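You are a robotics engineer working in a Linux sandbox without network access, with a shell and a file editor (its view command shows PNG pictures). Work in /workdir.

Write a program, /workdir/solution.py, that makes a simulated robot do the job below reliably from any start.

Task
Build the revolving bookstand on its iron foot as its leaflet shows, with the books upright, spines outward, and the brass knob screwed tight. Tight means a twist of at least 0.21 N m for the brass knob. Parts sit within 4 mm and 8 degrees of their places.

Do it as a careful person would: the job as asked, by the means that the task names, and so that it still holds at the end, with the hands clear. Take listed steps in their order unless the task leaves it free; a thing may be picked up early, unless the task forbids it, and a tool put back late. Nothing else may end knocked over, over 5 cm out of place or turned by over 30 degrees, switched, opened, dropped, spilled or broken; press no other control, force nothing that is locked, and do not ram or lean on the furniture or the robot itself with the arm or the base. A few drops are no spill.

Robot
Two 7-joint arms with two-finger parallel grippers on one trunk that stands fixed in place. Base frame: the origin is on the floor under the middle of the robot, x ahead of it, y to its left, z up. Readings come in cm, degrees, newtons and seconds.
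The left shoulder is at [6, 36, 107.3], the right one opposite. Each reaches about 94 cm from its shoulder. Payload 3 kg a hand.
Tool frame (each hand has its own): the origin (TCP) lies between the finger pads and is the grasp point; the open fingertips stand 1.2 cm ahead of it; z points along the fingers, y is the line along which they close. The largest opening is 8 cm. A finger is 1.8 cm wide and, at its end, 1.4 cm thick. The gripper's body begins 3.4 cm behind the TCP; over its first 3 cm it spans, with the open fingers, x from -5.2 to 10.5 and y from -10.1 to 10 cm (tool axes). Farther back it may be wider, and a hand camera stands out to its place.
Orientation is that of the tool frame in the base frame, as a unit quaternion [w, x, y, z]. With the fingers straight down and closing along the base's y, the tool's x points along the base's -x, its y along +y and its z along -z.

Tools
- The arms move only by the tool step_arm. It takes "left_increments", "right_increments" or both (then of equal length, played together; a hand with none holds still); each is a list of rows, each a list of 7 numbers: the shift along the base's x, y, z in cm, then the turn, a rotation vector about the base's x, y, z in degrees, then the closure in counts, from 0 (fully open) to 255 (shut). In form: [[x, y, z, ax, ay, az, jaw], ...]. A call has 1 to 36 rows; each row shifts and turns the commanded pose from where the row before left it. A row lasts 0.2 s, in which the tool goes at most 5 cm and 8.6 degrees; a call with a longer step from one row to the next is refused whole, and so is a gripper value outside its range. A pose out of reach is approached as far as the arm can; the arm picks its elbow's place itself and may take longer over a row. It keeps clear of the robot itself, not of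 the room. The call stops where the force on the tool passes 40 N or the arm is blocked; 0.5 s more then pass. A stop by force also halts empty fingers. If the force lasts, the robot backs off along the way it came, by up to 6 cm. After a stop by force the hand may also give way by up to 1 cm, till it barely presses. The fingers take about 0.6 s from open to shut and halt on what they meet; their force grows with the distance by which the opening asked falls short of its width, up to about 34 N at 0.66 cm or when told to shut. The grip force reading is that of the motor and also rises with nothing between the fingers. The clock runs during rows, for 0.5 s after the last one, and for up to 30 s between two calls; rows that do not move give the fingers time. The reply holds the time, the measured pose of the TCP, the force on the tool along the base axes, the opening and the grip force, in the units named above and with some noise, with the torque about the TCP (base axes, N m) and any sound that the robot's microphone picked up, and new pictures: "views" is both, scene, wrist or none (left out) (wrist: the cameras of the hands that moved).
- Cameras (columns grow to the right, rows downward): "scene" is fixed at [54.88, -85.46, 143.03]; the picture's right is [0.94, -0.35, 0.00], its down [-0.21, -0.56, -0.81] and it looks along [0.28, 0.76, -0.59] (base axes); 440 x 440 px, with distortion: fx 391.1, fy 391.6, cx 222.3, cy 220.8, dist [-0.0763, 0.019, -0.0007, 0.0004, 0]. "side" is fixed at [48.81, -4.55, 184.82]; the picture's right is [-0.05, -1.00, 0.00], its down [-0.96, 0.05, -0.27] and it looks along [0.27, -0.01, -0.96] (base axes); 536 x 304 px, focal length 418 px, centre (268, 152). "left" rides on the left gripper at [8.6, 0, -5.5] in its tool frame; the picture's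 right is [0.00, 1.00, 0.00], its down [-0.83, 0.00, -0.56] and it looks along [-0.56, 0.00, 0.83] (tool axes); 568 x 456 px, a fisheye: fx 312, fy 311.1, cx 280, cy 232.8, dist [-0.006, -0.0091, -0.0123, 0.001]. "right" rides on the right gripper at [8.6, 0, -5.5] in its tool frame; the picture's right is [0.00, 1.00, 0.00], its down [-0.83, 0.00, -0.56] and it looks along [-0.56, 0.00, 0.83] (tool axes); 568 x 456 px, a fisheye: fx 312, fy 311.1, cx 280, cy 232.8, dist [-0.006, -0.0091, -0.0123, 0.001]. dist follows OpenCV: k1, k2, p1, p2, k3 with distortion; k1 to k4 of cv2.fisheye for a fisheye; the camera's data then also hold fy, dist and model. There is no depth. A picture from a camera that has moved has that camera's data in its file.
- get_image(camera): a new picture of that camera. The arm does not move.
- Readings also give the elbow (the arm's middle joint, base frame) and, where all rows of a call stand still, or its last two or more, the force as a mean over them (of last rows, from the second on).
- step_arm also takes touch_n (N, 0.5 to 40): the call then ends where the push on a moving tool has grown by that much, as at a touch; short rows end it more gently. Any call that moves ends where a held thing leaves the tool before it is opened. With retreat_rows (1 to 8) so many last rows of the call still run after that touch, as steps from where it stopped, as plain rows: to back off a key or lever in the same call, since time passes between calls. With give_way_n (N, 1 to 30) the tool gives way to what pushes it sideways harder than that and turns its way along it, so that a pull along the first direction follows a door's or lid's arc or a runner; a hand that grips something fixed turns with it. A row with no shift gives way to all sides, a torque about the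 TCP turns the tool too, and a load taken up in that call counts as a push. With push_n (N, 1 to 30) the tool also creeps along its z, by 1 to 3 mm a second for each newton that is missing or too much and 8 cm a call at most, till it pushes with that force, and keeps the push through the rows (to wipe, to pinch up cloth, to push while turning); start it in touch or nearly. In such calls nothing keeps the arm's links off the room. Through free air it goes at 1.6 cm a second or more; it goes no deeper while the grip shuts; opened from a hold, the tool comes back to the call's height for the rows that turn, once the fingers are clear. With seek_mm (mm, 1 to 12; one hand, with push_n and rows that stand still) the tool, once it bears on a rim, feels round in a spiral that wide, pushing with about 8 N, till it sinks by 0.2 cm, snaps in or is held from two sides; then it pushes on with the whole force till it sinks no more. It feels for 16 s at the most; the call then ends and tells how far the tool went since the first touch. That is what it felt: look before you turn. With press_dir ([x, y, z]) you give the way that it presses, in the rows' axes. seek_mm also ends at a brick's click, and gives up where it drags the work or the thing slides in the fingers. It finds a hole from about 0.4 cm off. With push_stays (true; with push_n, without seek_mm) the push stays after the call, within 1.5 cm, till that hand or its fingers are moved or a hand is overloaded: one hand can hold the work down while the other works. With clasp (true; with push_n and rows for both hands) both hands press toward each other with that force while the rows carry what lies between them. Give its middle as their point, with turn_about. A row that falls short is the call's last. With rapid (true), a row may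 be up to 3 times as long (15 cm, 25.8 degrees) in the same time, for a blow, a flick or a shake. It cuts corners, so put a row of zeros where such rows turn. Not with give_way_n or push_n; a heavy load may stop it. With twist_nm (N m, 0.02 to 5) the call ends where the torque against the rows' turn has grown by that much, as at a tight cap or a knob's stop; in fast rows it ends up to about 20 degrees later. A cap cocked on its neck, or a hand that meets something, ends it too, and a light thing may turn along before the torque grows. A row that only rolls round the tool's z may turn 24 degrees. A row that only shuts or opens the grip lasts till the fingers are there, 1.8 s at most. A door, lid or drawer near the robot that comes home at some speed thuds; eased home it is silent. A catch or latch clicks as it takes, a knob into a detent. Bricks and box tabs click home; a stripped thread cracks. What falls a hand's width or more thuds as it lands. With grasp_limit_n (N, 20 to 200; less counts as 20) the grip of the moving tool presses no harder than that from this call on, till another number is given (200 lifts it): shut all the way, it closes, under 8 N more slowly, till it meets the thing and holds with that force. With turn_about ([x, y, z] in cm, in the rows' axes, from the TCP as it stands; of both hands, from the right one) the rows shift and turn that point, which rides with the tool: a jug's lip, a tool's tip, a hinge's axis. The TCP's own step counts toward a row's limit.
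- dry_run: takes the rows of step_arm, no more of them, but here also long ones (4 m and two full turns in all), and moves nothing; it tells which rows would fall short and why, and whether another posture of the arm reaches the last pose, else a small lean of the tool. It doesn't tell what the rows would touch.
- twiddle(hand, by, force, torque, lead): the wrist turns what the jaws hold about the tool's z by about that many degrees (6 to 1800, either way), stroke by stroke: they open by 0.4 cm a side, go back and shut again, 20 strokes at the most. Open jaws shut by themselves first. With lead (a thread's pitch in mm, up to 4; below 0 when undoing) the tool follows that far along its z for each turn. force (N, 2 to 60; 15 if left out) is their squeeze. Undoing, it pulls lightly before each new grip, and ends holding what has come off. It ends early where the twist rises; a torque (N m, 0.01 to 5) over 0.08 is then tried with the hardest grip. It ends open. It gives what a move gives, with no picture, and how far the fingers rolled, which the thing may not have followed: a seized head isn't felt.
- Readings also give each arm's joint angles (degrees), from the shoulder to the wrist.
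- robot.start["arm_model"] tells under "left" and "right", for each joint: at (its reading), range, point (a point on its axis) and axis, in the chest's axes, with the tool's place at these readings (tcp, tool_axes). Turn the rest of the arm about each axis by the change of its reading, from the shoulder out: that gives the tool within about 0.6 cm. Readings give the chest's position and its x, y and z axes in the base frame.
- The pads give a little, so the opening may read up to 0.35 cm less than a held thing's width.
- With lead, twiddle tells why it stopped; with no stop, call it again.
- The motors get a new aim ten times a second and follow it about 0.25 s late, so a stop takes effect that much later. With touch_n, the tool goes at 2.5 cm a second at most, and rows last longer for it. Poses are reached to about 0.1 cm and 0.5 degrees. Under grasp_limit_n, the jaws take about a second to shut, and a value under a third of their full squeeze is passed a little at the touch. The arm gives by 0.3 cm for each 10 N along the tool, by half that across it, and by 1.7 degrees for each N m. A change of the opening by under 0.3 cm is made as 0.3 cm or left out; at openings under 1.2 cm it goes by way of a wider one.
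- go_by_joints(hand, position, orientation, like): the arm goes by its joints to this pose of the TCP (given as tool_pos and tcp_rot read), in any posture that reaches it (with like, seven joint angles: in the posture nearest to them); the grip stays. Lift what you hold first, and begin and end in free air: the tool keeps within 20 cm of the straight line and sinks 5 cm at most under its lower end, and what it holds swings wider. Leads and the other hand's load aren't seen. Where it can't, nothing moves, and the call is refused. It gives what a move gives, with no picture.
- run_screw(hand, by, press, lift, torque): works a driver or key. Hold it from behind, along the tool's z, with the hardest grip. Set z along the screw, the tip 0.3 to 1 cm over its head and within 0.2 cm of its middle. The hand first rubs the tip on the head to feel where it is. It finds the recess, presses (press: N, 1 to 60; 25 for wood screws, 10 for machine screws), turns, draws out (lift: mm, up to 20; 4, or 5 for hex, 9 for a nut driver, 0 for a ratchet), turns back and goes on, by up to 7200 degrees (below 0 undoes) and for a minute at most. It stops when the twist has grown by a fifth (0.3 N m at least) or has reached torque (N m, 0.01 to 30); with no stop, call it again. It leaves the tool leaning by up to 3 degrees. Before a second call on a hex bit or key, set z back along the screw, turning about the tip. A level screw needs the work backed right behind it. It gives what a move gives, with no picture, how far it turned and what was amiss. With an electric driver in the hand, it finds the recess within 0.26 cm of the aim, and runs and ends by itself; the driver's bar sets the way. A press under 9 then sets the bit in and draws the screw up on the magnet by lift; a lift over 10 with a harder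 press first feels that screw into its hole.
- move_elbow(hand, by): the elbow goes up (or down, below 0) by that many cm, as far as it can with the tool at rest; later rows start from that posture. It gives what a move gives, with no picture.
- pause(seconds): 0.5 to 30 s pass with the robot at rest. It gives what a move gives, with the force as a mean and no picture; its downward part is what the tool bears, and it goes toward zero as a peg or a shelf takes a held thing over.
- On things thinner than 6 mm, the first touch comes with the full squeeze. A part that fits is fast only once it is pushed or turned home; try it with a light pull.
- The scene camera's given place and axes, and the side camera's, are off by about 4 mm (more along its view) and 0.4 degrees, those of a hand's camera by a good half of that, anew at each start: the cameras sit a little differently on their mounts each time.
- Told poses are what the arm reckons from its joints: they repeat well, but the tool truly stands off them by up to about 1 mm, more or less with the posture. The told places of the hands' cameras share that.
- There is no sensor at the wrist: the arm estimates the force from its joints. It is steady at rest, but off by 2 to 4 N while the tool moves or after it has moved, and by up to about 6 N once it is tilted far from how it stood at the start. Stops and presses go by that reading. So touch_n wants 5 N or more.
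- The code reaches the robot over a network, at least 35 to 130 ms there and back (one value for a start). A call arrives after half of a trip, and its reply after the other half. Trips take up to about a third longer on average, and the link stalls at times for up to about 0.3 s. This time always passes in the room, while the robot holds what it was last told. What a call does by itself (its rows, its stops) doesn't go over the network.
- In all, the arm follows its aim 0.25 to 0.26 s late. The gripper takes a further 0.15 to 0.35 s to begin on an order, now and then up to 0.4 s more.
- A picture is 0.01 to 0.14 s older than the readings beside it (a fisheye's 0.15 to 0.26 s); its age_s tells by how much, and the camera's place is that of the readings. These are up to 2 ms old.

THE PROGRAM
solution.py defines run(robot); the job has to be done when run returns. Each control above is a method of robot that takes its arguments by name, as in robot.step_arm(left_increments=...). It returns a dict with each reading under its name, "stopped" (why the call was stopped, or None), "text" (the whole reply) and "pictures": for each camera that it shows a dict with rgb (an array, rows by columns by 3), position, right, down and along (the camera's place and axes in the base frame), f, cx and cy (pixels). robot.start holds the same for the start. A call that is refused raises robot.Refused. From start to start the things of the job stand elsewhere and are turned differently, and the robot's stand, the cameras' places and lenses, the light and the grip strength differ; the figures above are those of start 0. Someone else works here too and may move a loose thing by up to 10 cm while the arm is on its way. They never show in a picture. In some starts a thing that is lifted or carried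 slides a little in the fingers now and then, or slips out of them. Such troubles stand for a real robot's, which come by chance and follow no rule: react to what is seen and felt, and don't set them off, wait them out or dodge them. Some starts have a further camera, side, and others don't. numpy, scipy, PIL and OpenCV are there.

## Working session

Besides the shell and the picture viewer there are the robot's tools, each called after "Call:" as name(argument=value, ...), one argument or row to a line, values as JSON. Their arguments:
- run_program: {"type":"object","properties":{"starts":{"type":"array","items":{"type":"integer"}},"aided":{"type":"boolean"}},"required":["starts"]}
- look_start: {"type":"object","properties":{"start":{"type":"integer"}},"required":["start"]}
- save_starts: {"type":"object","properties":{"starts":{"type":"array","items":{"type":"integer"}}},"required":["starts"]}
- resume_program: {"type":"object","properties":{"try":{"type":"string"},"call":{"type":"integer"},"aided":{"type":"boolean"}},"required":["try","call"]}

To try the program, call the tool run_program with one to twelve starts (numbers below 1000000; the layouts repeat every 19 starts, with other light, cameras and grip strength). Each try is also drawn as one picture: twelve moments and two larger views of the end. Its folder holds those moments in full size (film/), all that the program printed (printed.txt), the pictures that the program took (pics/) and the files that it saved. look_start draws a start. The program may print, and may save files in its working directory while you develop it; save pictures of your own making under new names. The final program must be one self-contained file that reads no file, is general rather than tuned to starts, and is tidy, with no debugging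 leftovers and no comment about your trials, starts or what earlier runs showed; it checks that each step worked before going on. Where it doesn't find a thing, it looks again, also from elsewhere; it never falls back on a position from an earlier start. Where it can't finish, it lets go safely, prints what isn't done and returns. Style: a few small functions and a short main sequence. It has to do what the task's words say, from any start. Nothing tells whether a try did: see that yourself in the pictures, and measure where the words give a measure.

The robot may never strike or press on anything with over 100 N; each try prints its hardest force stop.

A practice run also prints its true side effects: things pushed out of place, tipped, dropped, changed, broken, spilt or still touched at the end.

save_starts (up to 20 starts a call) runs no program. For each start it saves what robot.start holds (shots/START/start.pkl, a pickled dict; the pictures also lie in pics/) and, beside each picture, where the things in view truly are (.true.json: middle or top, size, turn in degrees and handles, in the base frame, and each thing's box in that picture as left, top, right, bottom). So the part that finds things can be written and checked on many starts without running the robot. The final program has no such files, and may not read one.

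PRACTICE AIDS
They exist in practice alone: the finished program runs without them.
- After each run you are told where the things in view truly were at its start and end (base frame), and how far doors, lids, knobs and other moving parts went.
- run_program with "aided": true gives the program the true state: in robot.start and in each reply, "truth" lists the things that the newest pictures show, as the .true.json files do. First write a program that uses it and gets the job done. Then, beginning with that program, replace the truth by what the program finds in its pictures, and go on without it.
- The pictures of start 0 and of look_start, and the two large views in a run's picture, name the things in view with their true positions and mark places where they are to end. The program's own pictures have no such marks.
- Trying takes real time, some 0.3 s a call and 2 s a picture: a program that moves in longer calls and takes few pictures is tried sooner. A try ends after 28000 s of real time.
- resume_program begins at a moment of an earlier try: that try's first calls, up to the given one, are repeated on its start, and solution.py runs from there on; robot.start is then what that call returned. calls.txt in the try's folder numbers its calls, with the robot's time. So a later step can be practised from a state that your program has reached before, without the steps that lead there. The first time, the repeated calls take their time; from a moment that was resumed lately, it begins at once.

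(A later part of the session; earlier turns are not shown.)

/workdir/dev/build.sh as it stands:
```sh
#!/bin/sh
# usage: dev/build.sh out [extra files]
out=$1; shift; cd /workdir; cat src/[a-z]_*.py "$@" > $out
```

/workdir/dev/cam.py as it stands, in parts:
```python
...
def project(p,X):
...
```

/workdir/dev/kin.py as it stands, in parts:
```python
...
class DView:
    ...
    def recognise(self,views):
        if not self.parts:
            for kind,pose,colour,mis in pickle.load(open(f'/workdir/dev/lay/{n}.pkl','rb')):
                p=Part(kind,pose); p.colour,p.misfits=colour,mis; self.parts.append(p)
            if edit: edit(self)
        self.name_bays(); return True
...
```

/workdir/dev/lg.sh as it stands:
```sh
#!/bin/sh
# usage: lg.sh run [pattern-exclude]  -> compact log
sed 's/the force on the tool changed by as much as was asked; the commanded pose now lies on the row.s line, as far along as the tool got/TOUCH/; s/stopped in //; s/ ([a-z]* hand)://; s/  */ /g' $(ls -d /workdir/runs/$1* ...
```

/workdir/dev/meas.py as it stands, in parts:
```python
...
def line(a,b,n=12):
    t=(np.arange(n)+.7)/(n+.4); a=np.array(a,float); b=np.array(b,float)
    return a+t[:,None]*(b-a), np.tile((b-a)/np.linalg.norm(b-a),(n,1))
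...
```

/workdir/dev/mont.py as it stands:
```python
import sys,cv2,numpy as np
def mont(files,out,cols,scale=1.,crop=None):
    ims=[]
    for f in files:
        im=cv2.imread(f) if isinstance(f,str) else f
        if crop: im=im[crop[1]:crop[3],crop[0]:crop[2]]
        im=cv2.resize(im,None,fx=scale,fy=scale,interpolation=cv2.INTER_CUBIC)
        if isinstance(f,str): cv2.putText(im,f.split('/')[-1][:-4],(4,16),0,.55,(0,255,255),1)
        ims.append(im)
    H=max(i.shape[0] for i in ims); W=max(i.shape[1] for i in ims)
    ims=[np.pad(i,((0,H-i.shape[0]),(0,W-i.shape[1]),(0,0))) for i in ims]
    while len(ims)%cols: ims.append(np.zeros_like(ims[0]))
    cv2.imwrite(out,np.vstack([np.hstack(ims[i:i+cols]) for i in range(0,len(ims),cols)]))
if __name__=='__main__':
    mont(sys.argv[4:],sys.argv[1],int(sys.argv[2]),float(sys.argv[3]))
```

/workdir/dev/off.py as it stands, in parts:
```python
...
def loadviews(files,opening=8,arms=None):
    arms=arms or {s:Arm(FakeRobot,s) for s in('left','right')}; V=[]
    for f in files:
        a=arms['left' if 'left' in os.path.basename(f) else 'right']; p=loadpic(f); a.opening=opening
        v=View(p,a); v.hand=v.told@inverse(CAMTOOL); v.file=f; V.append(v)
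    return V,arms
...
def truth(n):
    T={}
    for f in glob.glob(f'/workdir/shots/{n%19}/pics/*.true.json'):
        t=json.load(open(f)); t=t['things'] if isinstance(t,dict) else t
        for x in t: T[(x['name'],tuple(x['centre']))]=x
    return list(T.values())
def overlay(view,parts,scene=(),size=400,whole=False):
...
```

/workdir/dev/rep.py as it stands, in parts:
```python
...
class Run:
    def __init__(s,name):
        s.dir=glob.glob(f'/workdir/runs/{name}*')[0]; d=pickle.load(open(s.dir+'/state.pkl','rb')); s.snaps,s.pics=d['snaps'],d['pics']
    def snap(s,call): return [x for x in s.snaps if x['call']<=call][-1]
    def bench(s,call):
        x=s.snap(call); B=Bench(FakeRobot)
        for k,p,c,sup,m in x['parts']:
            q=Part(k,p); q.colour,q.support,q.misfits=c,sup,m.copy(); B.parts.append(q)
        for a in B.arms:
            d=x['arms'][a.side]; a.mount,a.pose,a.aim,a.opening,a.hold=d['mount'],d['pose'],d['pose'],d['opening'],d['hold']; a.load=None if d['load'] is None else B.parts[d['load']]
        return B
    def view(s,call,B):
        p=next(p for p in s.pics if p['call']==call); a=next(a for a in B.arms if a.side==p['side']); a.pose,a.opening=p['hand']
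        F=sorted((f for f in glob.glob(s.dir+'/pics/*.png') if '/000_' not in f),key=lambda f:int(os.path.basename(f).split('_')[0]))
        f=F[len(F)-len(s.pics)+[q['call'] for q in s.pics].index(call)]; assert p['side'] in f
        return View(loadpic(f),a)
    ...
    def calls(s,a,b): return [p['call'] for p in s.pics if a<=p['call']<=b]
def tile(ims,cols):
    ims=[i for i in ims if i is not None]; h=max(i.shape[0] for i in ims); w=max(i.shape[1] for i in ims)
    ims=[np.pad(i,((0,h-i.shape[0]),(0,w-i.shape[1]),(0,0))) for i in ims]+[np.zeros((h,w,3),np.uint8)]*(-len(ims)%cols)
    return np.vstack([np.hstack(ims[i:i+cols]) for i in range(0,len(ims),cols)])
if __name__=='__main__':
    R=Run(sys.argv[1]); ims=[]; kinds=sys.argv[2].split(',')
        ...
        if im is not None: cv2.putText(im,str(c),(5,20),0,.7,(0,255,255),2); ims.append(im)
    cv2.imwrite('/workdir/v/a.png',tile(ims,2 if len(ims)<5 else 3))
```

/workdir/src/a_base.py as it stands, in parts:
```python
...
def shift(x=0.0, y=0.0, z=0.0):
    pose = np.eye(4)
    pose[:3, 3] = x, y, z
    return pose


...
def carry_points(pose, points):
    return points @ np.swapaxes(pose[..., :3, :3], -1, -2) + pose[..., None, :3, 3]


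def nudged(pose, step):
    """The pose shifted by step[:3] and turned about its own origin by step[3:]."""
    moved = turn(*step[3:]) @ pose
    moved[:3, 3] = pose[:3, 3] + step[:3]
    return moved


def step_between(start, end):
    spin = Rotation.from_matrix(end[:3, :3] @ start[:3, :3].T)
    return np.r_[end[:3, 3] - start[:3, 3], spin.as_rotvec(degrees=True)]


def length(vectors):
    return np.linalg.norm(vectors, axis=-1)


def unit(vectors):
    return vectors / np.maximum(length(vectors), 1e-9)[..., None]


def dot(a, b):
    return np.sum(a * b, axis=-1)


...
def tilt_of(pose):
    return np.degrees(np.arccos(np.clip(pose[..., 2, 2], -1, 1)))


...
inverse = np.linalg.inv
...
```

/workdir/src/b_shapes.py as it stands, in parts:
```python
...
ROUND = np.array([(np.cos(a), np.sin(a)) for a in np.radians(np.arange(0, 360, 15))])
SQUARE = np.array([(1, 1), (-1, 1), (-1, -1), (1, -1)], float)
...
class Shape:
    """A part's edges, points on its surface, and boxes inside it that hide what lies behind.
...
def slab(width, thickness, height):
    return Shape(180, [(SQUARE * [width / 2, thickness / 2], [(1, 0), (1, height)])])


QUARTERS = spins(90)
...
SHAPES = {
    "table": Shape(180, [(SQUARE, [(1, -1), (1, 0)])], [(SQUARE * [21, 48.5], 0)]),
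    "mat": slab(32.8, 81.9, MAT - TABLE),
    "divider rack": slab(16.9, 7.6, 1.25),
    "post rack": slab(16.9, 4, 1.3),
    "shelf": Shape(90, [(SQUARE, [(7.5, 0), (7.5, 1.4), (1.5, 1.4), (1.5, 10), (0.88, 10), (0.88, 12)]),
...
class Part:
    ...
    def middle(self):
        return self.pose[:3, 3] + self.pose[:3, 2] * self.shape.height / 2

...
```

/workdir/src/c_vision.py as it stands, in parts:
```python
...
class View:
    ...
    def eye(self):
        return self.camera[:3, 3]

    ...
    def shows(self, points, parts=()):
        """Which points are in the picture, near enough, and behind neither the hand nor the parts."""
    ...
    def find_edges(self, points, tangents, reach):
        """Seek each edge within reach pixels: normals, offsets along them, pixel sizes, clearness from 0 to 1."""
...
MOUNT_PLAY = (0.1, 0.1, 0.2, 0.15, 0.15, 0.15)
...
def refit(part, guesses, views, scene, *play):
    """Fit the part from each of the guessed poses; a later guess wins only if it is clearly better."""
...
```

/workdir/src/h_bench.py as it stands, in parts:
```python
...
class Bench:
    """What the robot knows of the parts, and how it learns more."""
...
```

```bash
cd /workdir && W=200 sh dev/lg.sh 026_start19 | sed -n 82,160p; W=200 sh dev/lg.sh 027
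```

```text
 298 c166 follow right post PLACE cost 0.0 [77.81 -41.98 75.39 y77.5 t0.0] -> [64.61 -4.37 77.25 y151.2 t0.0]
 298 c166 pick w1.2
 308 c170 -> confirm post [77.79 -41.93 75.39 y92.0 t0.0] s0.60/24 T[-0.01 0.07 -0.01]
 312 c172 -> pick True o1.22 [77.79 -41.97 84.41 y-58.3 t0.4]
 313 c174 -> look_at_load s0.57/22 dhold [ 0.06 0. -0.05 0.07 0.01 -0.01]
 320 c176 insert 
 320 c177 -> look_at_load s0.60/22 dhold [-0. 0.07 -0.08 -0.25 -0.5 -0.02]
 320 c177 -> sight shelf [74.15 -4.18 76.79 y136.2 t0.0] s0.81/93 T[ 0.14 0.02 -0.11] | rel [1.00 -1.06 1.70 y-75.4 t0.8]
 322 c179 -> look_at_load s0.61/22 dhold [ 0.06 0.03 -0.09 -0.17 -0.7 -0.05]
 322 c179 -> sight shelf [74.07 -4.22 76.81 y136.3 t0.0] s0.79/106 T[ 0.07 -0.01 -0.09] | rel [-0.01 0.05 1.28 y-75.2 t0.7]
 323 c180 -> steer err [ 0.03 0. -0.06 -0.11 -0.05 0.25]
 324 c181 * r 5 row 3 TOUCH [64.95, -4.43, 87.3] F [0.0, -0.8, 0.4] o 1.22
 324 c182 -> height_over 1.02 F[ 0. -0.8 0.4]
 325 c184 -> look_at_load s0.60/22 dhold [ 0.18 0.06 -0.14 -0.27 -0.16 -0.04]
 325 c184 -> sight shelf [74.10 -4.17 76.81 y136.2 t0.0] s0.79/106 T[ 0.1 0.03 -0.09] | rel [0.10 -0.08 1.42 y-75.2 t0.6]
 329 c188 -> steer err [-0.05 -0.04 -0.09 0.02 0.11 -0.23]
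 330 c189 * r 5 row 3 TOUCH [65.04, -4.38, 87.31] F [-0.2, -0.6, 1.4] o 1.22
 330 c190 -> height_over 1.11 F[-0.2 -0.6 1.4]
 331 c192 -> look_at_load s0.62/22 dhold [ 0.24 0.07 -0.17 -0.27 0.01 -0.03]
 331 c192 -> sight shelf [74.12 -4.16 76.82 y136.2 t0.0] s0.80/106 T[ 0.13 0.04 -0.08] | rel [0.00 -0.03 1.37 y-74.8 t0.1]
 334 c195 -> steer err [-0. -0.01 -0.11 0.14 0.06 -0.24]
 336 c196 * r 5 row 3 TOUCH [65.06, -4.38, 87.33] F [0.5, 0.0, 2.6] o 1.22
 336 c197 -> height_over 1.13 F[0.5 0. 2.6]
 337 c199 -> look_at_load s0.60/22 dhold [ 0.28 0.05 -0.17 -0.16 -0.08 -0.03]
 337 c199 -> sight shelf [74.17 -4.18 76.82 y136.0 t0.0] s0.80/105 T[ 0.07 0.02 -0.08] | rel [0.13 -0.06 1.36 y-75.0 t0.2]
 339 c201 -> steer err [ 0.02 -0.02 -0.1 0.13 -0.19 -0.01]
 340 c202 * r 5 row 4 TOUCH [65.28, -4.31, 87.27] F [1.1, -0.2, 3.9] o 1.22
 340 c203 -> height_over 1.13 F[ 1.1 -0.2 3.9]
 341 c205 -> look_at_load s0.60/22 dhold [ 0.34 0. -0.22 0.01 0.3 -0.07]
 341 c205 -> sight shelf [74.20 -4.18 76.82 y135.9 t0.1] s0.78/106 T[ 0.11 0.02 -0.08] | rel [0.08 -0.03 1.20 y-74.9 t0.5]
 342 c206 -> steer err [-0.03 -0.01 -0.13 0.07 -0.1 -0.13]
 343 c207 * r 5 row 4 TOUCH [65.27, -4.35, 87.25] F [0.0, 0.7, 4.1] o 1.22
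 343 c208 -> height_over 1.17 F[0. 0.7 4.1]
 344 c210 -> look_at_load s0.68/22 dhold [ 0.55 0.02 -0.26 0.01 1.27 -0.05]
 344 c210 -> sight shelf [74.21 -4.20 76.83 y135.9 t0.1] s0.79/107 T[ 0.12 0. -0.07] | rel [0.24 -0.16 1.23 y-74.9 t1.1]
 348 c214 -> steer err [-0.06 0. -0.11 -0.28 0.2 0. ]
 350 c215 * r 5 row 4 TOUCH [65.35, -4.5, 87.19] F [0.9, 0.6, 2.8] o 1.22
 350 c216 -> height_over 1.19 F[0.9 0.6 2.8]
 351 c218 -> look_at_load s0.68/22 dhold [ 0.58 0.01 -0.31 0.02 1.47 -0.05]
 351 c218 -> sight shelf [74.23 -4.15 76.82 y136.8 t0.1] s0.80/105 T[ 0.13 0.06 -0.08] | rel [0.04 -0.01 1.25 y-75.8 t0.1]
 353 c220 -> steer err [-0.01 -0. -0.19 -0.16 -0. 0.31]
 354 c221 * r 5 row 4 TOUCH [65.39, -4.38, 87.13] F [0.7, 0.9, 3.0] o 1.22
 354 c222 -> height_over 1.19 F[0.7 0.9 3. ]
 355 c224 -> look_at_load s0.67/22 dhold [ 0.65 0.04 -0.3 -0.09 1.54 -0.04]
 355 c224 -> sight shelf [74.23 -4.15 76.82 y136.8 t0.1] s0.71/106 T[ 0.03 0.06 -0.08] | rel [0.07 -0.11 1.23 y-75.3 t0.2]
 359 c228 -> steer err [-0.02 -0. -0.14 0.08 0.17 -0.28]
 360 c229 * r 5 row 4 TOUCH [65.36, -4.54, 87.1] F [0.7, 0.8, 4.5] o 1.22
 360 c230 -> height_over 1.19 F[0.7 0.8 4.5]
 361 c232 -> look_at_load s0.64/23 dhold [ 0.73 0.06 -0.35 -0.12 2.1 -0.01]
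 361 c232 -> sight shelf [74.20 -4.13 76.81 y137.3 t0.1] s0.77/106 T[ 0.11 0.07 -0.09] | rel [0.13 -0.03 1.26 y-75.3 t0.5]
 365 c236 -> steer err [ 0.03 0.02 -0.18 -0.41 0.06 0.28]
 367 c237 * r 5 row 4 TOUCH [65.43, -4.57, 87.15] F [1.4, -0.3, 3.6] o 1.22
 367 c238 -> height_over 1.25 F[ 1.4 -0.3 3.6]
 368 c240 -> look_at_load s0.64/22 dhold [ 0.74 0.05 -0.37 -0.14 2.05 -0.04]
 368 c240 -> sight shelf [74.21 -4.16 76.83 y137.5 t0.1] s0.76/106 T[ 0.11 0.05 -0.07] | rel [0.05 -0.01 1.23 y-75.5 t0.2]
 372 c244 -> steer err [-0.05 -0.02 -0.15 0.04 0.47 -0. ]
 373 c245 * r 5 row 4 TOUCH [65.31, -4.55, 87.09] F [1.5, 0.2, 3.5] o 1.2
 373 c246 -> height_over 1.21 F[1.5 0.2 3.5]
 374 c248 -> look_at_load s0.65/22 dhold [ 0.88 0.03 -0.42 -0.12 3.05 -0.04]
 374 c248 -> sight shelf [74.22 -4.17 76.83 y137.7 t0.1] s0.78/106 T[ 0.03 0.04 -0.07] | rel [0.15 -0.17 1.22 y-75.2 t0.7]
 375 c249 -> steer err [-0.03 0. -0.18 -0.11 -0.3 -0.4 ]
 376 c250 * r 5 row 4 TOUCH [65.53, -4.66, 87.09] F [0.2, 0.9, 3.5] o 1.22
 376 c251 -> height_over 1.23 F[0.2 0.9 3.5]
 378 c253 -> look_at_load s0.65/22 dhold [ 0.87 0.03 -0.41 -0.05 3. -0.02]
 378 c253 -> sight shelf [74.23 -4.16 76.84 y137.6 t0.1] s0.74/107 T[ 0.04 0.05 -0.06] | rel [0.09 0.08 1.22 y-74.6 t0.2]
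 381 c257 -> steer err [ 0.04 -0.05 -0.16 -0.3 0.34 0.11]
 383 c258 * r 5 row 4 TOUCH [65.45, -4.52, 87.06] F [1.5, -0.7, 3.8] o 1.22
 383 c259 -> height_over 1.21 F[ 1.5 -0.7 3.8]
 384 c261 -> look_at_load s0.63/22 dhold [ 0.86 0.01 -0.41 0.01 2.99 -0.05]
 384 c261 -> sight shelf [74.23 -4.20 76.82 y137.1 t0.1] s0.73/107 T[ 0.04 0.01 -0.08] | rel [0.03 -0.04 1.20 y-74.6 t0.3]
 388 c265 -> steer err [ 0.13 0.03 -0.02 0.1 -0.22 -0.06]
 389 c267 -> height_over 0.30 F[-0.3 -0.3 4.3]
 390 c269 -> look_at_load s0.65/22 dhold [ 0.96 0.04 -0.41 -0.05 3.4 0.01]
 390 c269 -> sight shelf [74.23 -4.17 76.82 y137.4 t0.1] s0.73/106 T[ 0.04 0.04 -0.08] | rel [0.18 -0.20 1.11 y-75.3 t0.5]
 391 c270 -> steer err [ 0.01 -0. -0.09 0.17 0.07 -0.13]
 393 c272 -> height_over 0.31 F[-0.1 0.3 3.7]
 394 c273 !! insert the post doesn't go into its place
 394 c273 let_go 
 396 c276 -> look_at_load s0.64/23 dhold [ 1.22 0.1 -0.5 -0.31 4.91 0.09]
 52 c28 recognise 12 views
 52 c28 -> recognise True placed 0; weak/tilted: knob [55.50 -27.61 74.51 y-2.2 t4.9] s0.40/135 
 103 c34 * r 36 row 34 the arm was blocked (forearm on something outside) [51.57, -29.16, 89.19] F [1.2, 0.2, -0.1] o 8.0
 110 c37 * r 36 row 26 (row 26: joint 7 at its end (1 is at the shoulder); short by 0.3 cm and 7.0 degrees) [53.34, -26.44, 89.99] F [1.0, 1.0, 1.0] o 8.0
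 124 c41 pick w1.2
 130 c45 -> confirm post [73.44 -41.95 75.39 y107.4 t0.0] s0.69/24 
 134 c47 -> pick True o1.22 [73.47 -42.01 84.38 y5.8 t0.2]
 154 c67 END cpu 24 pics 26
```

```bash
cd /workdir/dev && cat > /tmp/a.py <<'E'
from rep import *
R=Run('027'); print([ (p['call'],p['side']) for p in R.pics][12:]); print([(s['tag'],s['call']) for s in R.snaps])
ims=[]
for c in (51,57,59,61,63,65):
    B=R.bench(c); v=R.view(c,B); print(c,v.eye, B.arms[1].pose[:3,3], B.arms[0].pose[:3,3])
    im=overlay(v,[B.arms[1].load],B.parts,568,whole=True); cv2.putText(im,str(c),(5,20),0,.7,(0,255,255),2); ims.append(im)
cv2.imwrite('/workdir/v/a.png',tile(ims,3))
E
cp /tmp/a.py /workdir/dev/_a.py && python3 _a.py
```

```text
[(32, 'right'), (35, 'right'), (38, 'right'), (45, 'right'), (49, 'right'), (51, 'right'), (53, 'right'), (55, 'right'), (57, 'right'), (59, 'left'), (61, 'left'), (63, 'left'), (65, 'left'), (66, 'right')]
[('recognise', 28), ('knob', 33), ('knob', 36), ('knob', 40), ('confirm', 45), ('pick', 47), ('lift', 49), ('lift', 51), ('lift', 53), ('lift', 55), ('held', 57), ('side', 59), ('side', 61), ('side', 63), ('side', 66), ('end', 67)]
51 [ 64.91 -42.68  90.64] [ 73.44 -42.    85.38] [ 47.91  47.99 105.74]
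57 [ 55.48 -11.85 108.24] [ 64.03 -12.02 102.97] [ 47.91  47.99 105.74]
59 [64.26  2.68 94.41] [ 64.03 -12.02 102.97] [64.1  -6.95 98.78]
61 [63.93  3.95 96.76] [ 64.03 -12.02 102.97] [ 63.71  -5.84 100.7 ]
63 [64.51  2.1  94.58] [ 64.03 -12.02 102.97] [64.39 -7.55 98.83]
65 [64.23  1.48 95.51] [ 64.03 -12.02 102.97] [64.39 -7.55 98.83]
```

View /workdir/v/a.png

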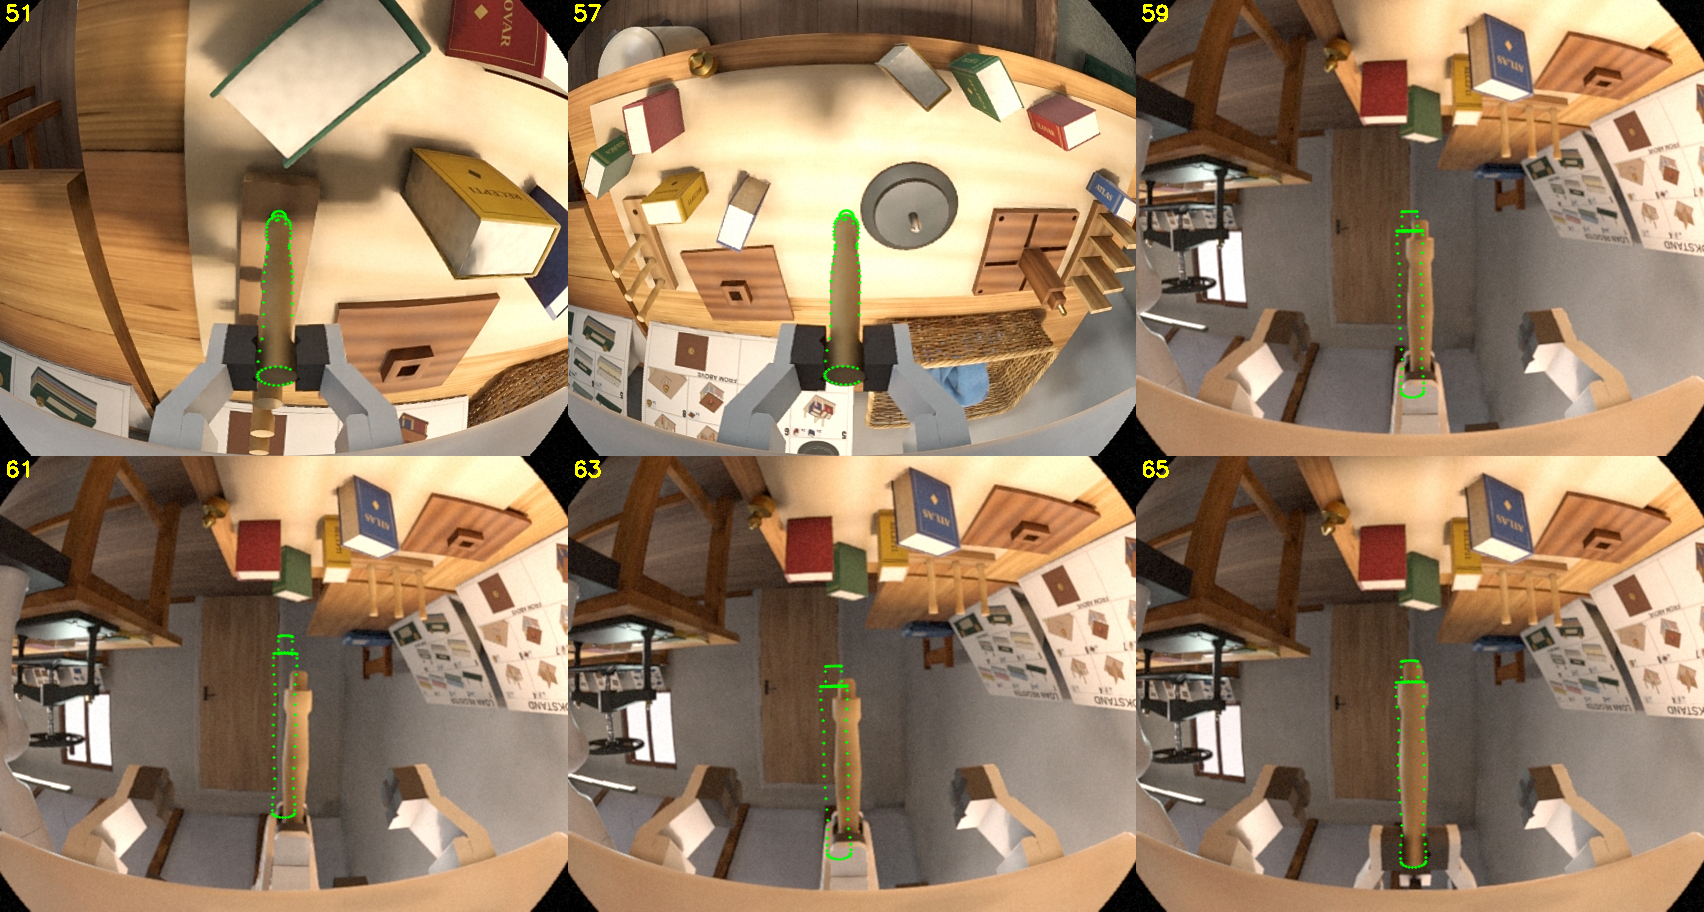

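```bash
cd /workdir/dev && cat > _a.py <<'E'
from rep import *
R=Run('027')
def rectify(v,pose,half=1.2,z0=-.5,z1=10,k=100):
    # plane through axis facing the eye
    ax=pose[:3,2]; side=unit(np.cross(ax,v.eye-pose[:3,3]))
    zs=np.arange(z1,z0,-1/k); xs=np.arange(-half,half,1/k)
    P=pose[:3,3]+zs[:,None,None]*ax+xs[None,:,None]*side
    uv=v.project(P.reshape(-1,3)).reshape(len(zs),len(xs),2).astype(np.float32)
    return cv2.remap(v.rgb,uv,None,cv2.INTER_CUBIC),zs,xs
ims=[]
for c in (59,61,63,65):
    B=R.bench(c); v=R.view(c,B); q=B.arms[1].load
    t=Part('post',q.pose)
    g=[shift(x,0,z)@q.pose for x in(0,.3,.6) for z in (0,.5,1,1.5)]
    refit(t,g,[v],[],(1,.01,1,.05,3,1)); print(c,t.support,t.pose[:3,3]-q.pose[:3,3],length(v.eye-t.middle()))
    im,zs,xs=rectify(v,t.pose); im=np.ascontiguousarray(im[:,:,::-1])
    for z in range(0,10): cv2.line(im,(0,int((10-z)*100)),(25,int((10-z)*100)),(0,255,0),1); cv2.putText(im,str(z),(0,int((10-z)*100)-3),0,.5,(0,255,0),1)
    ims.append(im)
    if c in(61,65):
        f=im.astype(float)[...,2]-im.astype(float)[...,0]*.8; f=cv2.GaussianBlur(f,(0,0),3); gx=np.gradient(f,axis=1)
        print(' '.join('%.1f:%.2f'%(z,(xs[140+gx[i,140:].argmin()]-xs[gx[i,:100].argmax()])/2) for z in np.arange(.1,8,.2) for i in [np.abs(zs-z).argmin()]))
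cv2.imwrite('/workdir/v/a.png',tile(ims,4))
E
python3 _a.py
```

```text
59 0.45401924093871465 [ 0.51 -0.    0.38] 15.347591712025356
61 0.5150324692371346 [ 0.57 -0.    0.89] 16.160025343975107
0.1:0.85 0.3:0.69 0.5:0.49 0.7:0.32 0.9:0.37 1.1:0.44 1.3:0.45 1.5:0.44 1.7:0.45 1.9:0.70 2.1:0.71 2.3:0.71 2.5:0.71 2.7:0.70 2.9:0.65 3.1:0.56 3.3:0.54 3.5:0.56 3.7:0.57 3.9:0.59 4.1:0.60 4.3:0.59 4.5:0.62 4.7:0.64 4.9:0.64 5.1:0.65 5.3:0.67 5.5:0.68 5.7:0.67 5.9:0.69 6.1:0.66 6.3:0.65 6.5:0.66 6.7:0.65 6.9:0.63 7.1:0.62 7.3:0.60 7.5:0.59 7.7:0.58 7.9:0.71
63 0.5295967263301845 [ 0.54 -0.    0.59] 14.805703112975129
65 0.596335427473034 [ 0.22 -0.    0.04] 13.810331941552548
0.1:0.37 0.3:0.42 0.5:0.42 0.7:0.41 0.9:0.65 1.1:0.66 1.3:0.66 1.5:0.66 1.7:0.66 1.9:0.61 2.1:0.53 2.3:0.51 2.5:0.53 2.7:0.54 2.9:0.55 3.1:0.56 3.3:0.57 3.5:0.60 3.7:0.60 3.9:0.62 4.1:0.63 4.3:0.64 4.5:0.64 4.7:0.64 4.9:0.63 5.1:0.63 5.3:0.63 5.5:0.62 5.7:0.60 5.9:0.59 6.1:0.58 6.3:0.58 6.5:0.57 6.7:0.56 6.9:0.54 7.1:0.54 7.3:0.53 7.5:0.53 7.7:0.52 7.9:0.48
```

View /workdir/v/a.png

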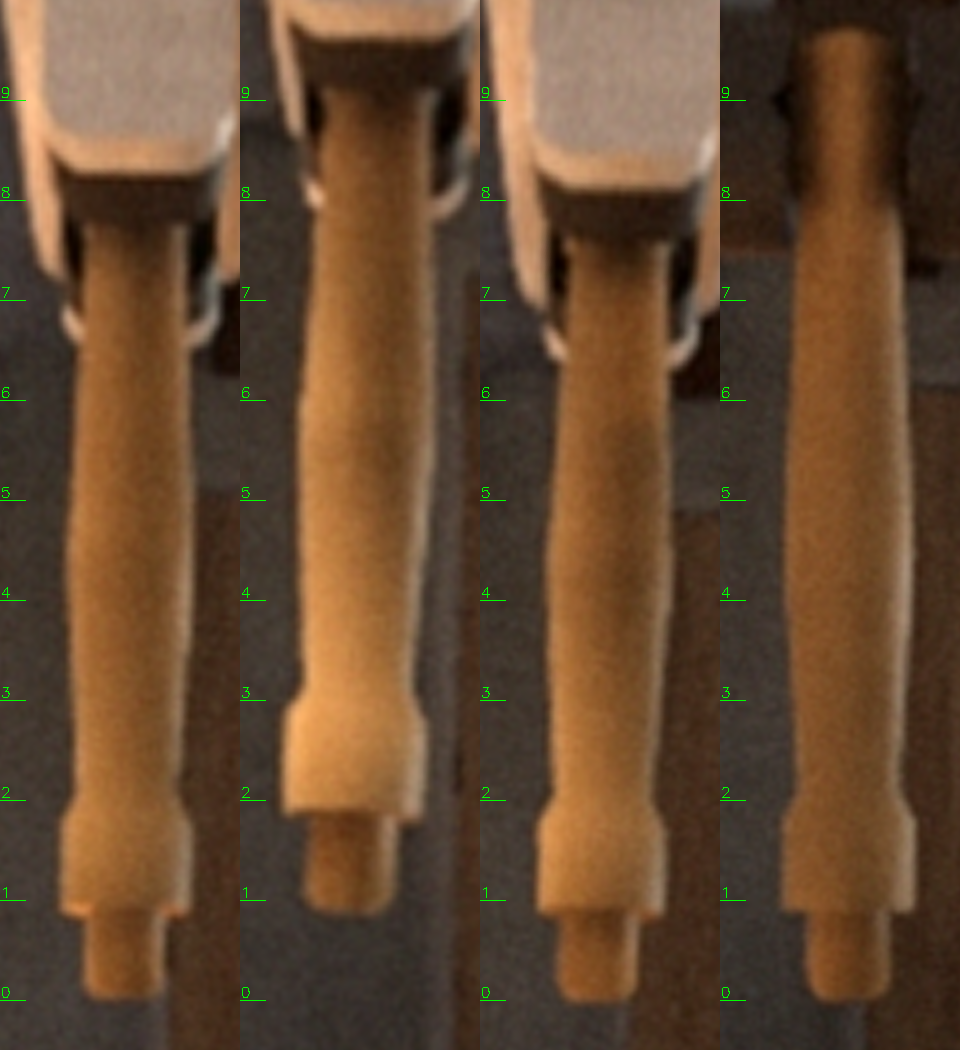

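```bash
cd /workdir/dev && python3 -c "
from off import *
seen=set()
for x in truth(0):
    n=x['name'].split('_')[0]
    print(x['name'],x['centre'],x.get('size'))
" | head -20; ls lay | head -3; sed -n 1,30p kin.py | head -40; ls -d ../runs/022*
```

```text
iron foot [74.1, -4.2, 77.4] [12.4, 12.4, 5.1]
turning shelf [81.0, 15.0, 81.6] [15.0, 15.0, 13.4]
divider panel [73.5, 29.5, 79.8] [5.6, 0.8, 9.5]
divider panel [77.8, 29.5, 79.8] [5.6, 0.8, 9.5]
divider panel [82.1, 29.5, 79.8] [5.6, 0.8, 9.5]
divider panel [86.4, 29.5, 79.8] [5.6, 0.8, 9.5]
corner post [73.5, -42.0, 80.1] [1.3, 1.3, 9.4]
corner post [77.8, -42.0, 80.1] [1.3, 1.3, 9.4]
corner post [82.1, -42.0, 80.1] [1.3, 1.3, 9.4]
corner post [86.4, -42.0, 80.1] [1.3, 1.3, 9.4]
red miniature book [60.0, 12.1, 78.7] [3.0, 5.5, 7.6]
red miniature book [60.6, -32.8, 78.7] [3.0, 5.5, 7.6]
blue miniature book [72.4, -23.7, 78.7] [3.0, 5.5, 7.6]
blue miniature book [69.0, 25.9, 78.7] [3.0, 5.5, 7.6]
yellow miniature book [57.6, -6.2, 78.7] [3.0, 5.5, 7.6]
yellow miniature book [70.3, -32.3, 78.7] [3.0, 5.5, 7.6]
38.pkl
39.pkl
40.pkl
"""kinematic harness: python3 dev/kin.py [-v] starts..."""
import sys,traceback
from off import *
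import off
G=off.__dict__
VERB='-v' in sys.argv
class Refused(Exception): pass
class KinRobot:
    Refused=Refused
    def __init__(s,n):
        s.start=pickle.load(open(f'/workdir/shots/{n%19 if not os.path.exists(f"/workdir/shots/{n}") else n}/start.pkl','rb'))
        s.pose={}; s.open={'left':8.,'right':8.}; s.t=0; s.calls=0; s.pics=0; s.hits={}; s.carried=0
        for side in('left','right'): s.pose[side]=Arm(s,side).pose
    def reply(s,stopped=None):
        r={'stopped':stopped,'time':s.t,'text':''}
        for side,p in s.pose.items():
            x,y,z,w=Rotation.from_matrix(p[:3,:3]).as_quat()
            r.update({side+'_tcp_rot':[w,x,y,z],side+'_tool_pos':list(p[:3,3]),side+'_opening':s.open[side],side+'_ft_force':[0,0,0],side+'_ft_torque':[0,0,0],side+'_joint angles':[0]*7,side+'_gripper_force':0})
        return r
    def note(s,key):
        key=(s.doing,)+key; s.hits[key]=s.hits.get(key,0)+1
    def check(s,side):
        arm=next(a for a in s.bench.arms if a.side==side); p=s.pose[side]
        if not arm.reaches(p,0.1) and '-r' in sys.argv and (len(LOG),s.doing)!=getattr(s,'lastr',0): s.lastr=len(LOG),s.doing; print('   ',LOG[-1:],s.doing,side,p[:3,3],'yaw %.0f lean %.0f'%(arm.coordinates(p)[5],180-tilt_of(p)),np.round(arm.posture(p),1))
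        if not arm.reaches(p,0.1): s.note((side,'unreachable',*[w for w,b in zip(('span','bend','roll'),(arm.posture(p)[0]>71.8,arm.posture(p)[1]<14,not arm.roll_range[0]+8<arm.posture(p)[2]<arm.roll_range[1]-8)) if b]))
        boxes=hand_boxes(s.open[side])
        for q in s.bench.parts:
            if q is arm.load: continue
            if length(q.middle()-p[:3,3])<q.shape.radius+22:
                pts=carry_points(inverse(p)@q.pose,q.shape.sparse)
../runs/022_start57
../runs/022_start59
../runs/022_start62
../runs/022_start64
../runs/022_start68
../runs/022_start70
../runs/022_start73
../runs/022_start74
```

```bash
cd /workdir/dev && cat > ba0.py <<'E'
"""cache recognised survey sets"""
from rep import *
os.makedirs('/workdir/dev/sets',exist_ok=True)
dirs=sorted(glob.glob('/workdir/runs/019_*')+glob.glob('/workdir/runs/020_*')+glob.glob('/workdir/runs/022_*'))
for d in dirs[int(sys.argv[1])::2]:
    F=[f for f in sorted(glob.glob(d+'/pics/*.png')) if '/000_' not in f]
    B=Bench(FakeRobot); V,_=loadviews(F,arms={a.side:a for a in B.arms}); t=time.time(); ok=B.recognise(V)
    pickle.dump(dict(files=F,parts=[(q.kind,q.pose,q.colour,q.support) for q in B.parts],mounts={a.side:a.mount for a in B.arms}),open('/workdir/dev/sets/'+os.path.basename(d)+'.pkl','wb'))
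    print(d[-11:],ok,'%.0f'%(time.time()-t),*[np.round(step_between(np.eye(4),a.mount),2) for a in B.arms],flush=True)
E
export OMP_NUM_THREADS=1; python3 ba0.py 0 > /tmp/b0 & python3 ba0.py 1 > /tmp/b1; wait; cat /tmp/b0 /tmp/b1
```

```text
Traceback (most recent call last):
  File "/workdir/dev/ba0.py", line 7, in <module>
    B=Bench(FakeRobot); V,_=loadviews(F,arms={a.side:a for a in B.arms}); t=time.time(); ok=B.recognise(V)
                                                                                            ~~~~~~~~~~~^^^
  File "/tmp/lib_4562.py", line 1098, in recognise
    self.parts += [part for part in calibrate(views) if not any(map(part.overlaps, self.parts))]
                                    ~~~~~~~~~^^^^^^^
  File "/tmp/lib_4562.py", line 782, in calibrate
    search.seek(standing, kinds, POSSIBLE)
    ~~~~~~~~~~~^^^^^^^^^^^^^^^^^^^^^^^^^^^
  File "/tmp/lib_4562.py", line 760, in seek
    sweep, known = Sweep(self.views, self.found), len(self.found)
                   ~~~~~^^^^^^^^^^^^^^^^^^^^^^^^
  File "/tmp/lib_4562.py", line 459, in __init__
    self.eyes, self.rays, self.bins, self.weights = map(np.concatenate, zip(*votes))
    ^^^^^^^^^^^^^^^^^^^^^^^^^^^^^^^^^^^^^^^^^^^^^
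ValueError: not enough values to unpack (expected 4, got 0)
Traceback (most recent call last):
  File "/workdir/dev/ba0.py", line 7, in <module>
    B=Bench(FakeRobot); V,_=loadviews(F,arms={a.side:a for a in B.arms}); t=time.time(); ok=B.recognise(V)
                                                                                            ~~~~~~~~~~~^^^
  File "/tmp/lib_4561.py", line 1098, in recognise
    self.parts += [part for part in calibrate(views) if not any(map(part.overlaps, self.parts))]
                                    ~~~~~~~~~^^^^^^^
  File "/tmp/lib_4561.py", line 782, in calibrate
    search.seek(standing, kinds, POSSIBLE)
    ~~~~~~~~~~~^^^^^^^^^^^^^^^^^^^^^^^^^^^
  File "/tmp/lib_4561.py", line 760, in seek
    sweep, known = Sweep(self.views, self.found), len(self.found)
                   ~~~~~^^^^^^^^^^^^^^^^^^^^^^^^
  File "/tmp/lib_4561.py", line 459, in __init__
    self.eyes, self.rays, self.bins, self.weights = map(np.concatenate, zip(*votes))
    ^^^^^^^^^^^^^^^^^^^^^^^^^^^^^^^^^^^^^^^^^^^^^
ValueError: not enough values to unpack (expected 4, got 0)
```

```bash
cd /workdir && for d in runs/0*; do echo -n "$d:$(ls $d/pics 2>/dev/null | grep -c png) "; done; echo; df -h /workdir | tail -1; ls shots | head -30 | tr '\n' ' '; ls dev/lay | tr '\n' ' '
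```

```text
runs/002_start13:1 runs/003_start0:0 runs/004_start0:0 runs/005_start0:0 runs/006_start0:0 runs/007_start0:0 runs/008_start0:0 runs/009_start0:0 runs/010_start0:0 runs/011_start0:0 runs/012_start0:0 runs/013_start0:0 runs/013_start1:0 runs/013_start19:0 runs/013_start2:0 runs/013_start20:0 runs/013_start3:0 runs/013_start4:0 runs/013_start5:0 runs/014_start19:0 runs/015_start19:0 runs/016_start19:0 runs/017_start19:0 runs/018_start19:0 runs/019_start38:0 runs/019_start39:0 runs/019_start40:0 runs/019_start41:0 runs/019_start42:0 runs/019_start43:0 runs/019_start44:0 runs/019_start45:0 runs/019_start46:0 runs/019_start47:0 runs/020_start48:0 runs/020_start49:0 runs/020_start50:0 runs/020_start51:0 runs/020_start52:0 runs/020_start53:0 runs/020_start54:0 runs/020_start55:0 runs/020_start56:0 runs/021_start0:0 runs/022_start57:0 runs/022_start59:0 runs/022_start62:0 runs/022_start64:0 runs/022_start68:0 runs/022_start70:0 runs/022_start73:0 runs/022_start74:0 runs/023_start19:141 runs/024_start19:4 runs/025_start19:4 runs/026_start1:512 runs/026_start19:349 runs/027_start19:30 
/dev/vda        252G  2.0G   80G   3% /
0 1 10 11 12 13 14 15 16 17 18 2 3 4 5 6 7 8 9 38.pkl 39.pkl 40.pkl 41.pkl 42.pkl 43.pkl 44.pkl 45.pkl 46.pkl 47.pkl 48.pkl 49.pkl 50.pkl 51.pkl 52.pkl 53.pkl 54.pkl 55.pkl 56.pkl 57.pkl 59.pkl 62.pkl 64.pkl 68.pkl 70.pkl 73.pkl 74.pkl 
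```

```bash
cd /workdir && mkdir -p keep && for d in 023_start19 026_start1 026_start19 027_start19; do mkdir -p keep/$d; cp -rl runs/$d/pics runs/$d/state.pkl runs/$d/log.txt keep/$d/ ; done
sed -i "s#s.dir=glob.glob(f'/workdir/runs/{name}\*')\[0\];#s.dir=(sorted(glob.glob(f'/workdir/keep/{name}*'))+sorted(glob.glob(f'/workdir/runs/{name}*')))[0];#" dev/rep.py
cd dev && cat > ba.py <<'E'
"""bundle adjustment of shape parameters"""
from rep import *
P0={'shelf':dict(a=7.5,t=1.4,c=1.5,ct=10,n=.88,nt=12,sr=.36,st=13.4,u0=1.64,u1=7.31,w0=.66,w1=1.53,hx=6.6,hy=6.6,hr=.42),
 'top':dict(a=7.5,t=.77,c=2,ct=2.17,h=.93),'foot':dict(r=6.2,t=.45,d=4.5,dz=1.65,dt=2.05,p=.6,pz=4.9,q=.45,pt=5.1),
 'book':dict(w=5.5,t=3,h=7.6),'divider':dict(w=5.6,t=.8,h=9.5),
 'post':dict(r0=.3,r1=.4,z1=.9,r2=.65,z2=1.8,r3=.5,z3=2.1,r4=.63,z4=4.6,r5=.5,z5=8.2,r6=.65,z6=8.5,z7=9.4),
 'knob':dict(r0=1.5,z0=1.4,r1=.65,z1=1.65,r2=.55,z2=2.15,r3=.85,z3=2.7,r4=.7,z4=3.1,r5=.19,z5=3.6),
 'divider rack':dict(w=16.9,t=7.6,h=1.25),'post rack':dict(w=16.9,t=4,h=1.3)}
def make(kind,p):
    class O: pass
    o=O(); o.__dict__.update({k:v+1e-3 for k,v in p.items()})
    if kind=='shelf':
        so=[(ol@q[:2,:2].T,o.t) for q in QUARTERS for ol in (SQUARE*[(o.u1-o.u0)/2,(o.w1-o.w0)/2]+[(o.u1+o.u0)/2,(o.w1+o.w0)/2],ROUND*o.hr+[o.hx,o.hy])]
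        return Shape(90,[(SQUARE,[(o.a,0),(o.a,o.t),(o.c,o.t),(o.c,o.ct),(o.n,o.ct),(o.n,o.nt)]),(ROUND,[(o.sr,o.nt),(o.sr,o.st)])],so)
    if kind=='top': return Shape(90,[(SQUARE,[(o.a,0),(o.a,o.t),(o.c,o.t),(o.c,o.ct)])],[(SQUARE*o.h,o.ct)])
    if kind=='foot': return Shape(0,[(ROUND,[(o.r,0),(o.r,o.t),(o.d,o.dz),(o.d,o.dt),(o.p,o.dt),(o.p,o.pz),(o.q,o.pt)])])
    if kind=='post': return Shape(0,[(ROUND,[(o.r0,0),(o.r1,.1),(o.r1,o.z1),(o.r2,o.z1),(o.r2,o.z2),(o.r3,o.z3),(o.r4,o.z4),(o.r5,o.z5),(o.r6,o.z6),(o.r6,o.z7)])])
    if kind=='knob': return Shape(0,[(ROUND,[(o.r0,0),(o.r0,o.z0),(o.r1,o.z1),(o.r2,o.z2),(o.r3,o.z3),(o.r4,o.z4),(o.r5,o.z5)])])
    return slab(o.w,o.t,o.h)
names=[(k,n) for k in P0 for n in P0[k]]; IDX={x:i for i,x in enumerate(names)}
def rebuild(P):
    J={}
    for k in P:
        S=SHAPES[k]=make(k,P[k]); J[k]=np.stack([(make(k,{**P[k],n:P[k][n]+1e-6}).points-S.points)/1e-6 for n in P[k]],-1)
    return J
def accumulate(B,V,parts,J,reach,plays,mount=True):
    N=len(names); n=N+6*len(parts)+12; H=np.zeros((n,n)); g=np.zeros(n); res=[]
    for q in B.parts: q.shape=SHAPES[q.kind]
    for i,q in enumerate(parts):
        s=N+6*i+np.arange(6); K=np.diag(1/np.square(plays[i])); H[np.ix_(s,s)]+=K; g[s]+=K@step_between(q.pose,q.pose0)
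        sh=q.shape
        for v in V:
            sight=carry_points(inverse(q.pose),v.eye[None])-sh.points; one,other=dot(sh.one_face,sight)>0,dot(sh.other_face,sight)>0
            idx=np.nonzero(np.where(sh.sharp,one|other,one!=other))[0]; idx=idx[v.shows(carry_points(q.pose,sh.points[idx]),B.parts)]
            if not len(idx): continue
            pts=carry_points(q.pose,sh.points[idx]); nm,off,size,clear=v.find_edges(pts,sh.tangents[idx]@q.pose[:3,:3].T,reach); told=v.told[:3,:3]
            A=np.c_[np.einsum('ni,nip->np',nm@q.pose[:3,:3],J[q.kind][idx]),nm,np.radians(np.cross(pts-q.pose[:3,3],nm)),-nm@told,-np.radians(np.cross(pts-v.eye,nm))@told]
            sl=np.r_[[IDX[q.kind,x] for x in P0[q.kind]],s,n-12+6*B.arms.index(v.arm)+np.arange(6)]
            w=sh.weights[idx]*clear/(.5*size)**2/(1+(off/(.3*reach*size))**2)
            H[np.ix_(sl,sl)]+=A.T*w@A; g[sl]+=A.T*w@off; res.append(np.c_[sh.weights[idx],sh.weights[idx]*clear*np.exp(-(off/size)**2)])
    for j,a in enumerate(B.arms):
        s=n-12+6*j+np.arange(6); K=np.diag(1/np.square(MOUNT_PLAY)); H[np.ix_(s,s)]+=K; g[s]+=K@step_between(a.mount,np.eye(4))
    return H,g,np.vstack(res).sum(0)
def groups():
    G=[]
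    for name in('023','026_start1','026_start19','027'):
        R=Run(name); rec=[s['call'] for s in R.snaps if s['tag']=='recognise']; prev=0
        for c in rec[:3]:
            B=R.bench(c); calls=[x for x in R.calls(prev,c) if x>c-32][-12:]; prev=c
            V=[R.view(x,B) for x in calls]
            parts=[q for q in B.parts if q.kind in P0 and q.support>.45 and (tilt_of(q.pose)<2 or q.kind=='knob')]
            for q in parts:
                z=q.pose[2,3]
                for zz in (74.9,76.9,75.1,75.4,77.3):
                    if abs(z-zz)<.13 and (zz not in(75.1,75.4) or q.kind in('post','divider')): q.pose=shift(z=zz-z)@q.pose; break
                q.pose0=q.pose
            G.append((name,B,V,parts,[(1,1,1,10,10,10) if q.kind=='knob' else (1,1,.005 if q.pose[2,3]<75 else .1,.05,.05,10) if q.kind not in('post','divider') else (1,1,.1,2,2,10) for q in parts]))
    return G
if __name__=='__main__':
    P={k:dict(v) for k,v in P0.items()}; G=groups(); N=len(names); x0=np.array([P0[k][n] for k,n in names])
    for it,reach in enumerate((3,3,2,2,2,2,2)):
        J=rebuild(P); x=np.array([P[k][n] for k,n in names]); HH=np.eye(N)/.03**2; gg=HH@(x0-x); back=[]; tot=0
        for name,B,V,parts,plays in G:
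            H,g,r=accumulate(B,V,parts,J,reach,plays); tot=tot+r; Hi=np.linalg.inv(H[N:,N:]); HH+=H[:N,:N]-H[:N,N:]@Hi@H[N:,:N]; gg+=g[:N]-H[:N,N:]@Hi@g[N:]; back.append((Hi,H,g))
        dx=np.linalg.solve(HH,gg)*(1.5 if it else 0)
        for (k,n),d in zip(names,dx): P[k][n]+=d
        for (name,B,V,parts,plays),(Hi,H,g) in zip(G,back):
            st=(Hi@(g[N:]-H[N:,:N]@dx)).reshape(-1,6)
            for q,s in zip(parts,st): q.pose=nudged(q.pose,s)
            for a,s in zip(B.arms,st[-2:]): a.mount=nudged(a.mount,s)
        print(it,'%.4f'%(tot[1]/tot[0]),flush=True)
    for k in P: print(k,' '.join('%s=%.2f(%+.2f)'%(n,v,v-P0[k][n]) for n,v in P[k].items()))
    for name,B,V,parts,plays in G: print(name,*[np.round(step_between(np.eye(4),a.mount),2) for a in B.arms],[(q.kind,round(q.pose[2,3],2)) for q in parts if q.kind=='shelf'],np.round([np.mean([q.pose[2,3] for q in parts if q.kind==k] or [0]) for k in('post','divider')],2))
    pickle.dump(P,open('/tmp/P.pkl','wb'))
E
OMP_NUM_THREADS=1 python3 ba.py
```

```text
0 0.6024
1 0.6167
2 0.6460
3 0.6482
4 0.6478
5 0.6494
6 0.6488
shelf a=7.48(-0.02) t=1.36(-0.04) c=1.48(-0.02) ct=9.98(-0.02) n=0.88(-0.00) nt=11.72(-0.28) sr=0.36(-0.00) st=13.34(-0.06) u0=1.67(+0.03) u1=7.42(+0.11) w0=0.66(+0.00) w1=1.55(+0.02) hx=6.61(+0.01) hy=6.60(-0.00) hr=0.39(-0.03)
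top a=7.48(-0.02) t=0.78(+0.01) c=1.98(-0.02) ct=2.15(-0.02) h=0.95(+0.02)
foot r=6.18(-0.02) t=0.50(+0.05) d=4.53(+0.03) dz=1.97(+0.32) dt=1.98(-0.07) p=0.58(-0.02) pz=4.84(-0.06) q=0.38(-0.07) pt=5.05(-0.05)
book w=5.43(-0.07) t=2.93(-0.07) h=7.59(-0.01)
divider w=5.54(-0.06) t=0.77(-0.03) h=9.43(-0.07)
post r0=0.30(+0.00) r1=0.59(+0.19) z1=0.87(-0.03) r2=0.62(-0.03) z2=1.79(-0.01) r3=0.52(+0.02) z3=2.12(+0.02) r4=0.61(-0.02) z4=4.59(-0.01) r5=0.54(+0.04) z5=8.14(-0.06) r6=0.64(-0.01) z6=8.46(-0.04) z7=9.44(+0.04)
knob r0=1.48(-0.02) z0=1.40(+0.00) r1=0.65(-0.00) z1=1.69(+0.04) r2=0.58(+0.03) z2=2.16(+0.01) r3=0.84(-0.01) z3=2.74(+0.04) r4=0.71(+0.01) z4=3.09(-0.01) r5=0.15(-0.04) z5=3.55(-0.05)
divider rack w=16.90(-0.00) t=7.61(+0.01) h=1.26(+0.01)
post rack w=16.88(-0.02) t=4.00(-0.00) h=1.35(+0.05)
023 [ 0.14  0.07 -0.54  0.04 -0.14  0.27] [ 0.1  -0.13  0.03  0.21 -0.05  0.08] [('shelf', np.float64(74.9))] [75.35 75.1 ]
023 [ 0.11  0.09 -0.53  0.06 -0.13  0.26] [ 0.07 -0.1   0.03  0.25 -0.    0.04] [('shelf', np.float64(76.87))] [75.35 76.48]
026_start1 [-0.12 -0.09 -0.13 -0.35 -0.18  0.24] [ 0.13  0.08  0.01 -0.14  0.09  0.11] [('shelf', np.float64(74.77))] [75.39 75.02]
026_start1 [-0.32 -0.1  -0.07 -0.35  0.01  0.2 ] [ 0.12  0.13 -0.03 -0.08  0.1   0.08] [('shelf', np.float64(76.85))] [75.24 77.3 ]
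026_start1 [-0.21 -0.07 -0.09 -0.3  -0.02  0.23] [ 0.12  0.1  -0.02 -0.1   0.06  0.1 ] [('shelf', np.float64(76.85))] [75.43 77.29]
026_start19 [ 0.09  0.05 -0.51 -0.01 -0.13  0.27] [ 0.09 -0.09  0.05  0.27 -0.06  0.01] [('shelf', np.float64(74.9))] [75.34 75.11]
026_start19 [ 0.13  0.08 -0.48  0.03 -0.13  0.31] [ 0.09 -0.09  0.05  0.27 -0.06  0.07] [('shelf', np.float64(76.87))] [75.35 77.27]
026_start19 [ 0.03  0.08 -0.57  0.07  0.01  0.26] [ 0.06 -0.12  0.05  0.23 -0.01  0.03] [('shelf', np.float64(76.87))] [0. 0.]
027 [ 0.07  0.11 -0.49  0.04 -0.11  0.25] [ 0.08 -0.11  0.08  0.26 -0.02  0.02] [('shelf', np.float64(74.89))] [75.36 75.15]
```

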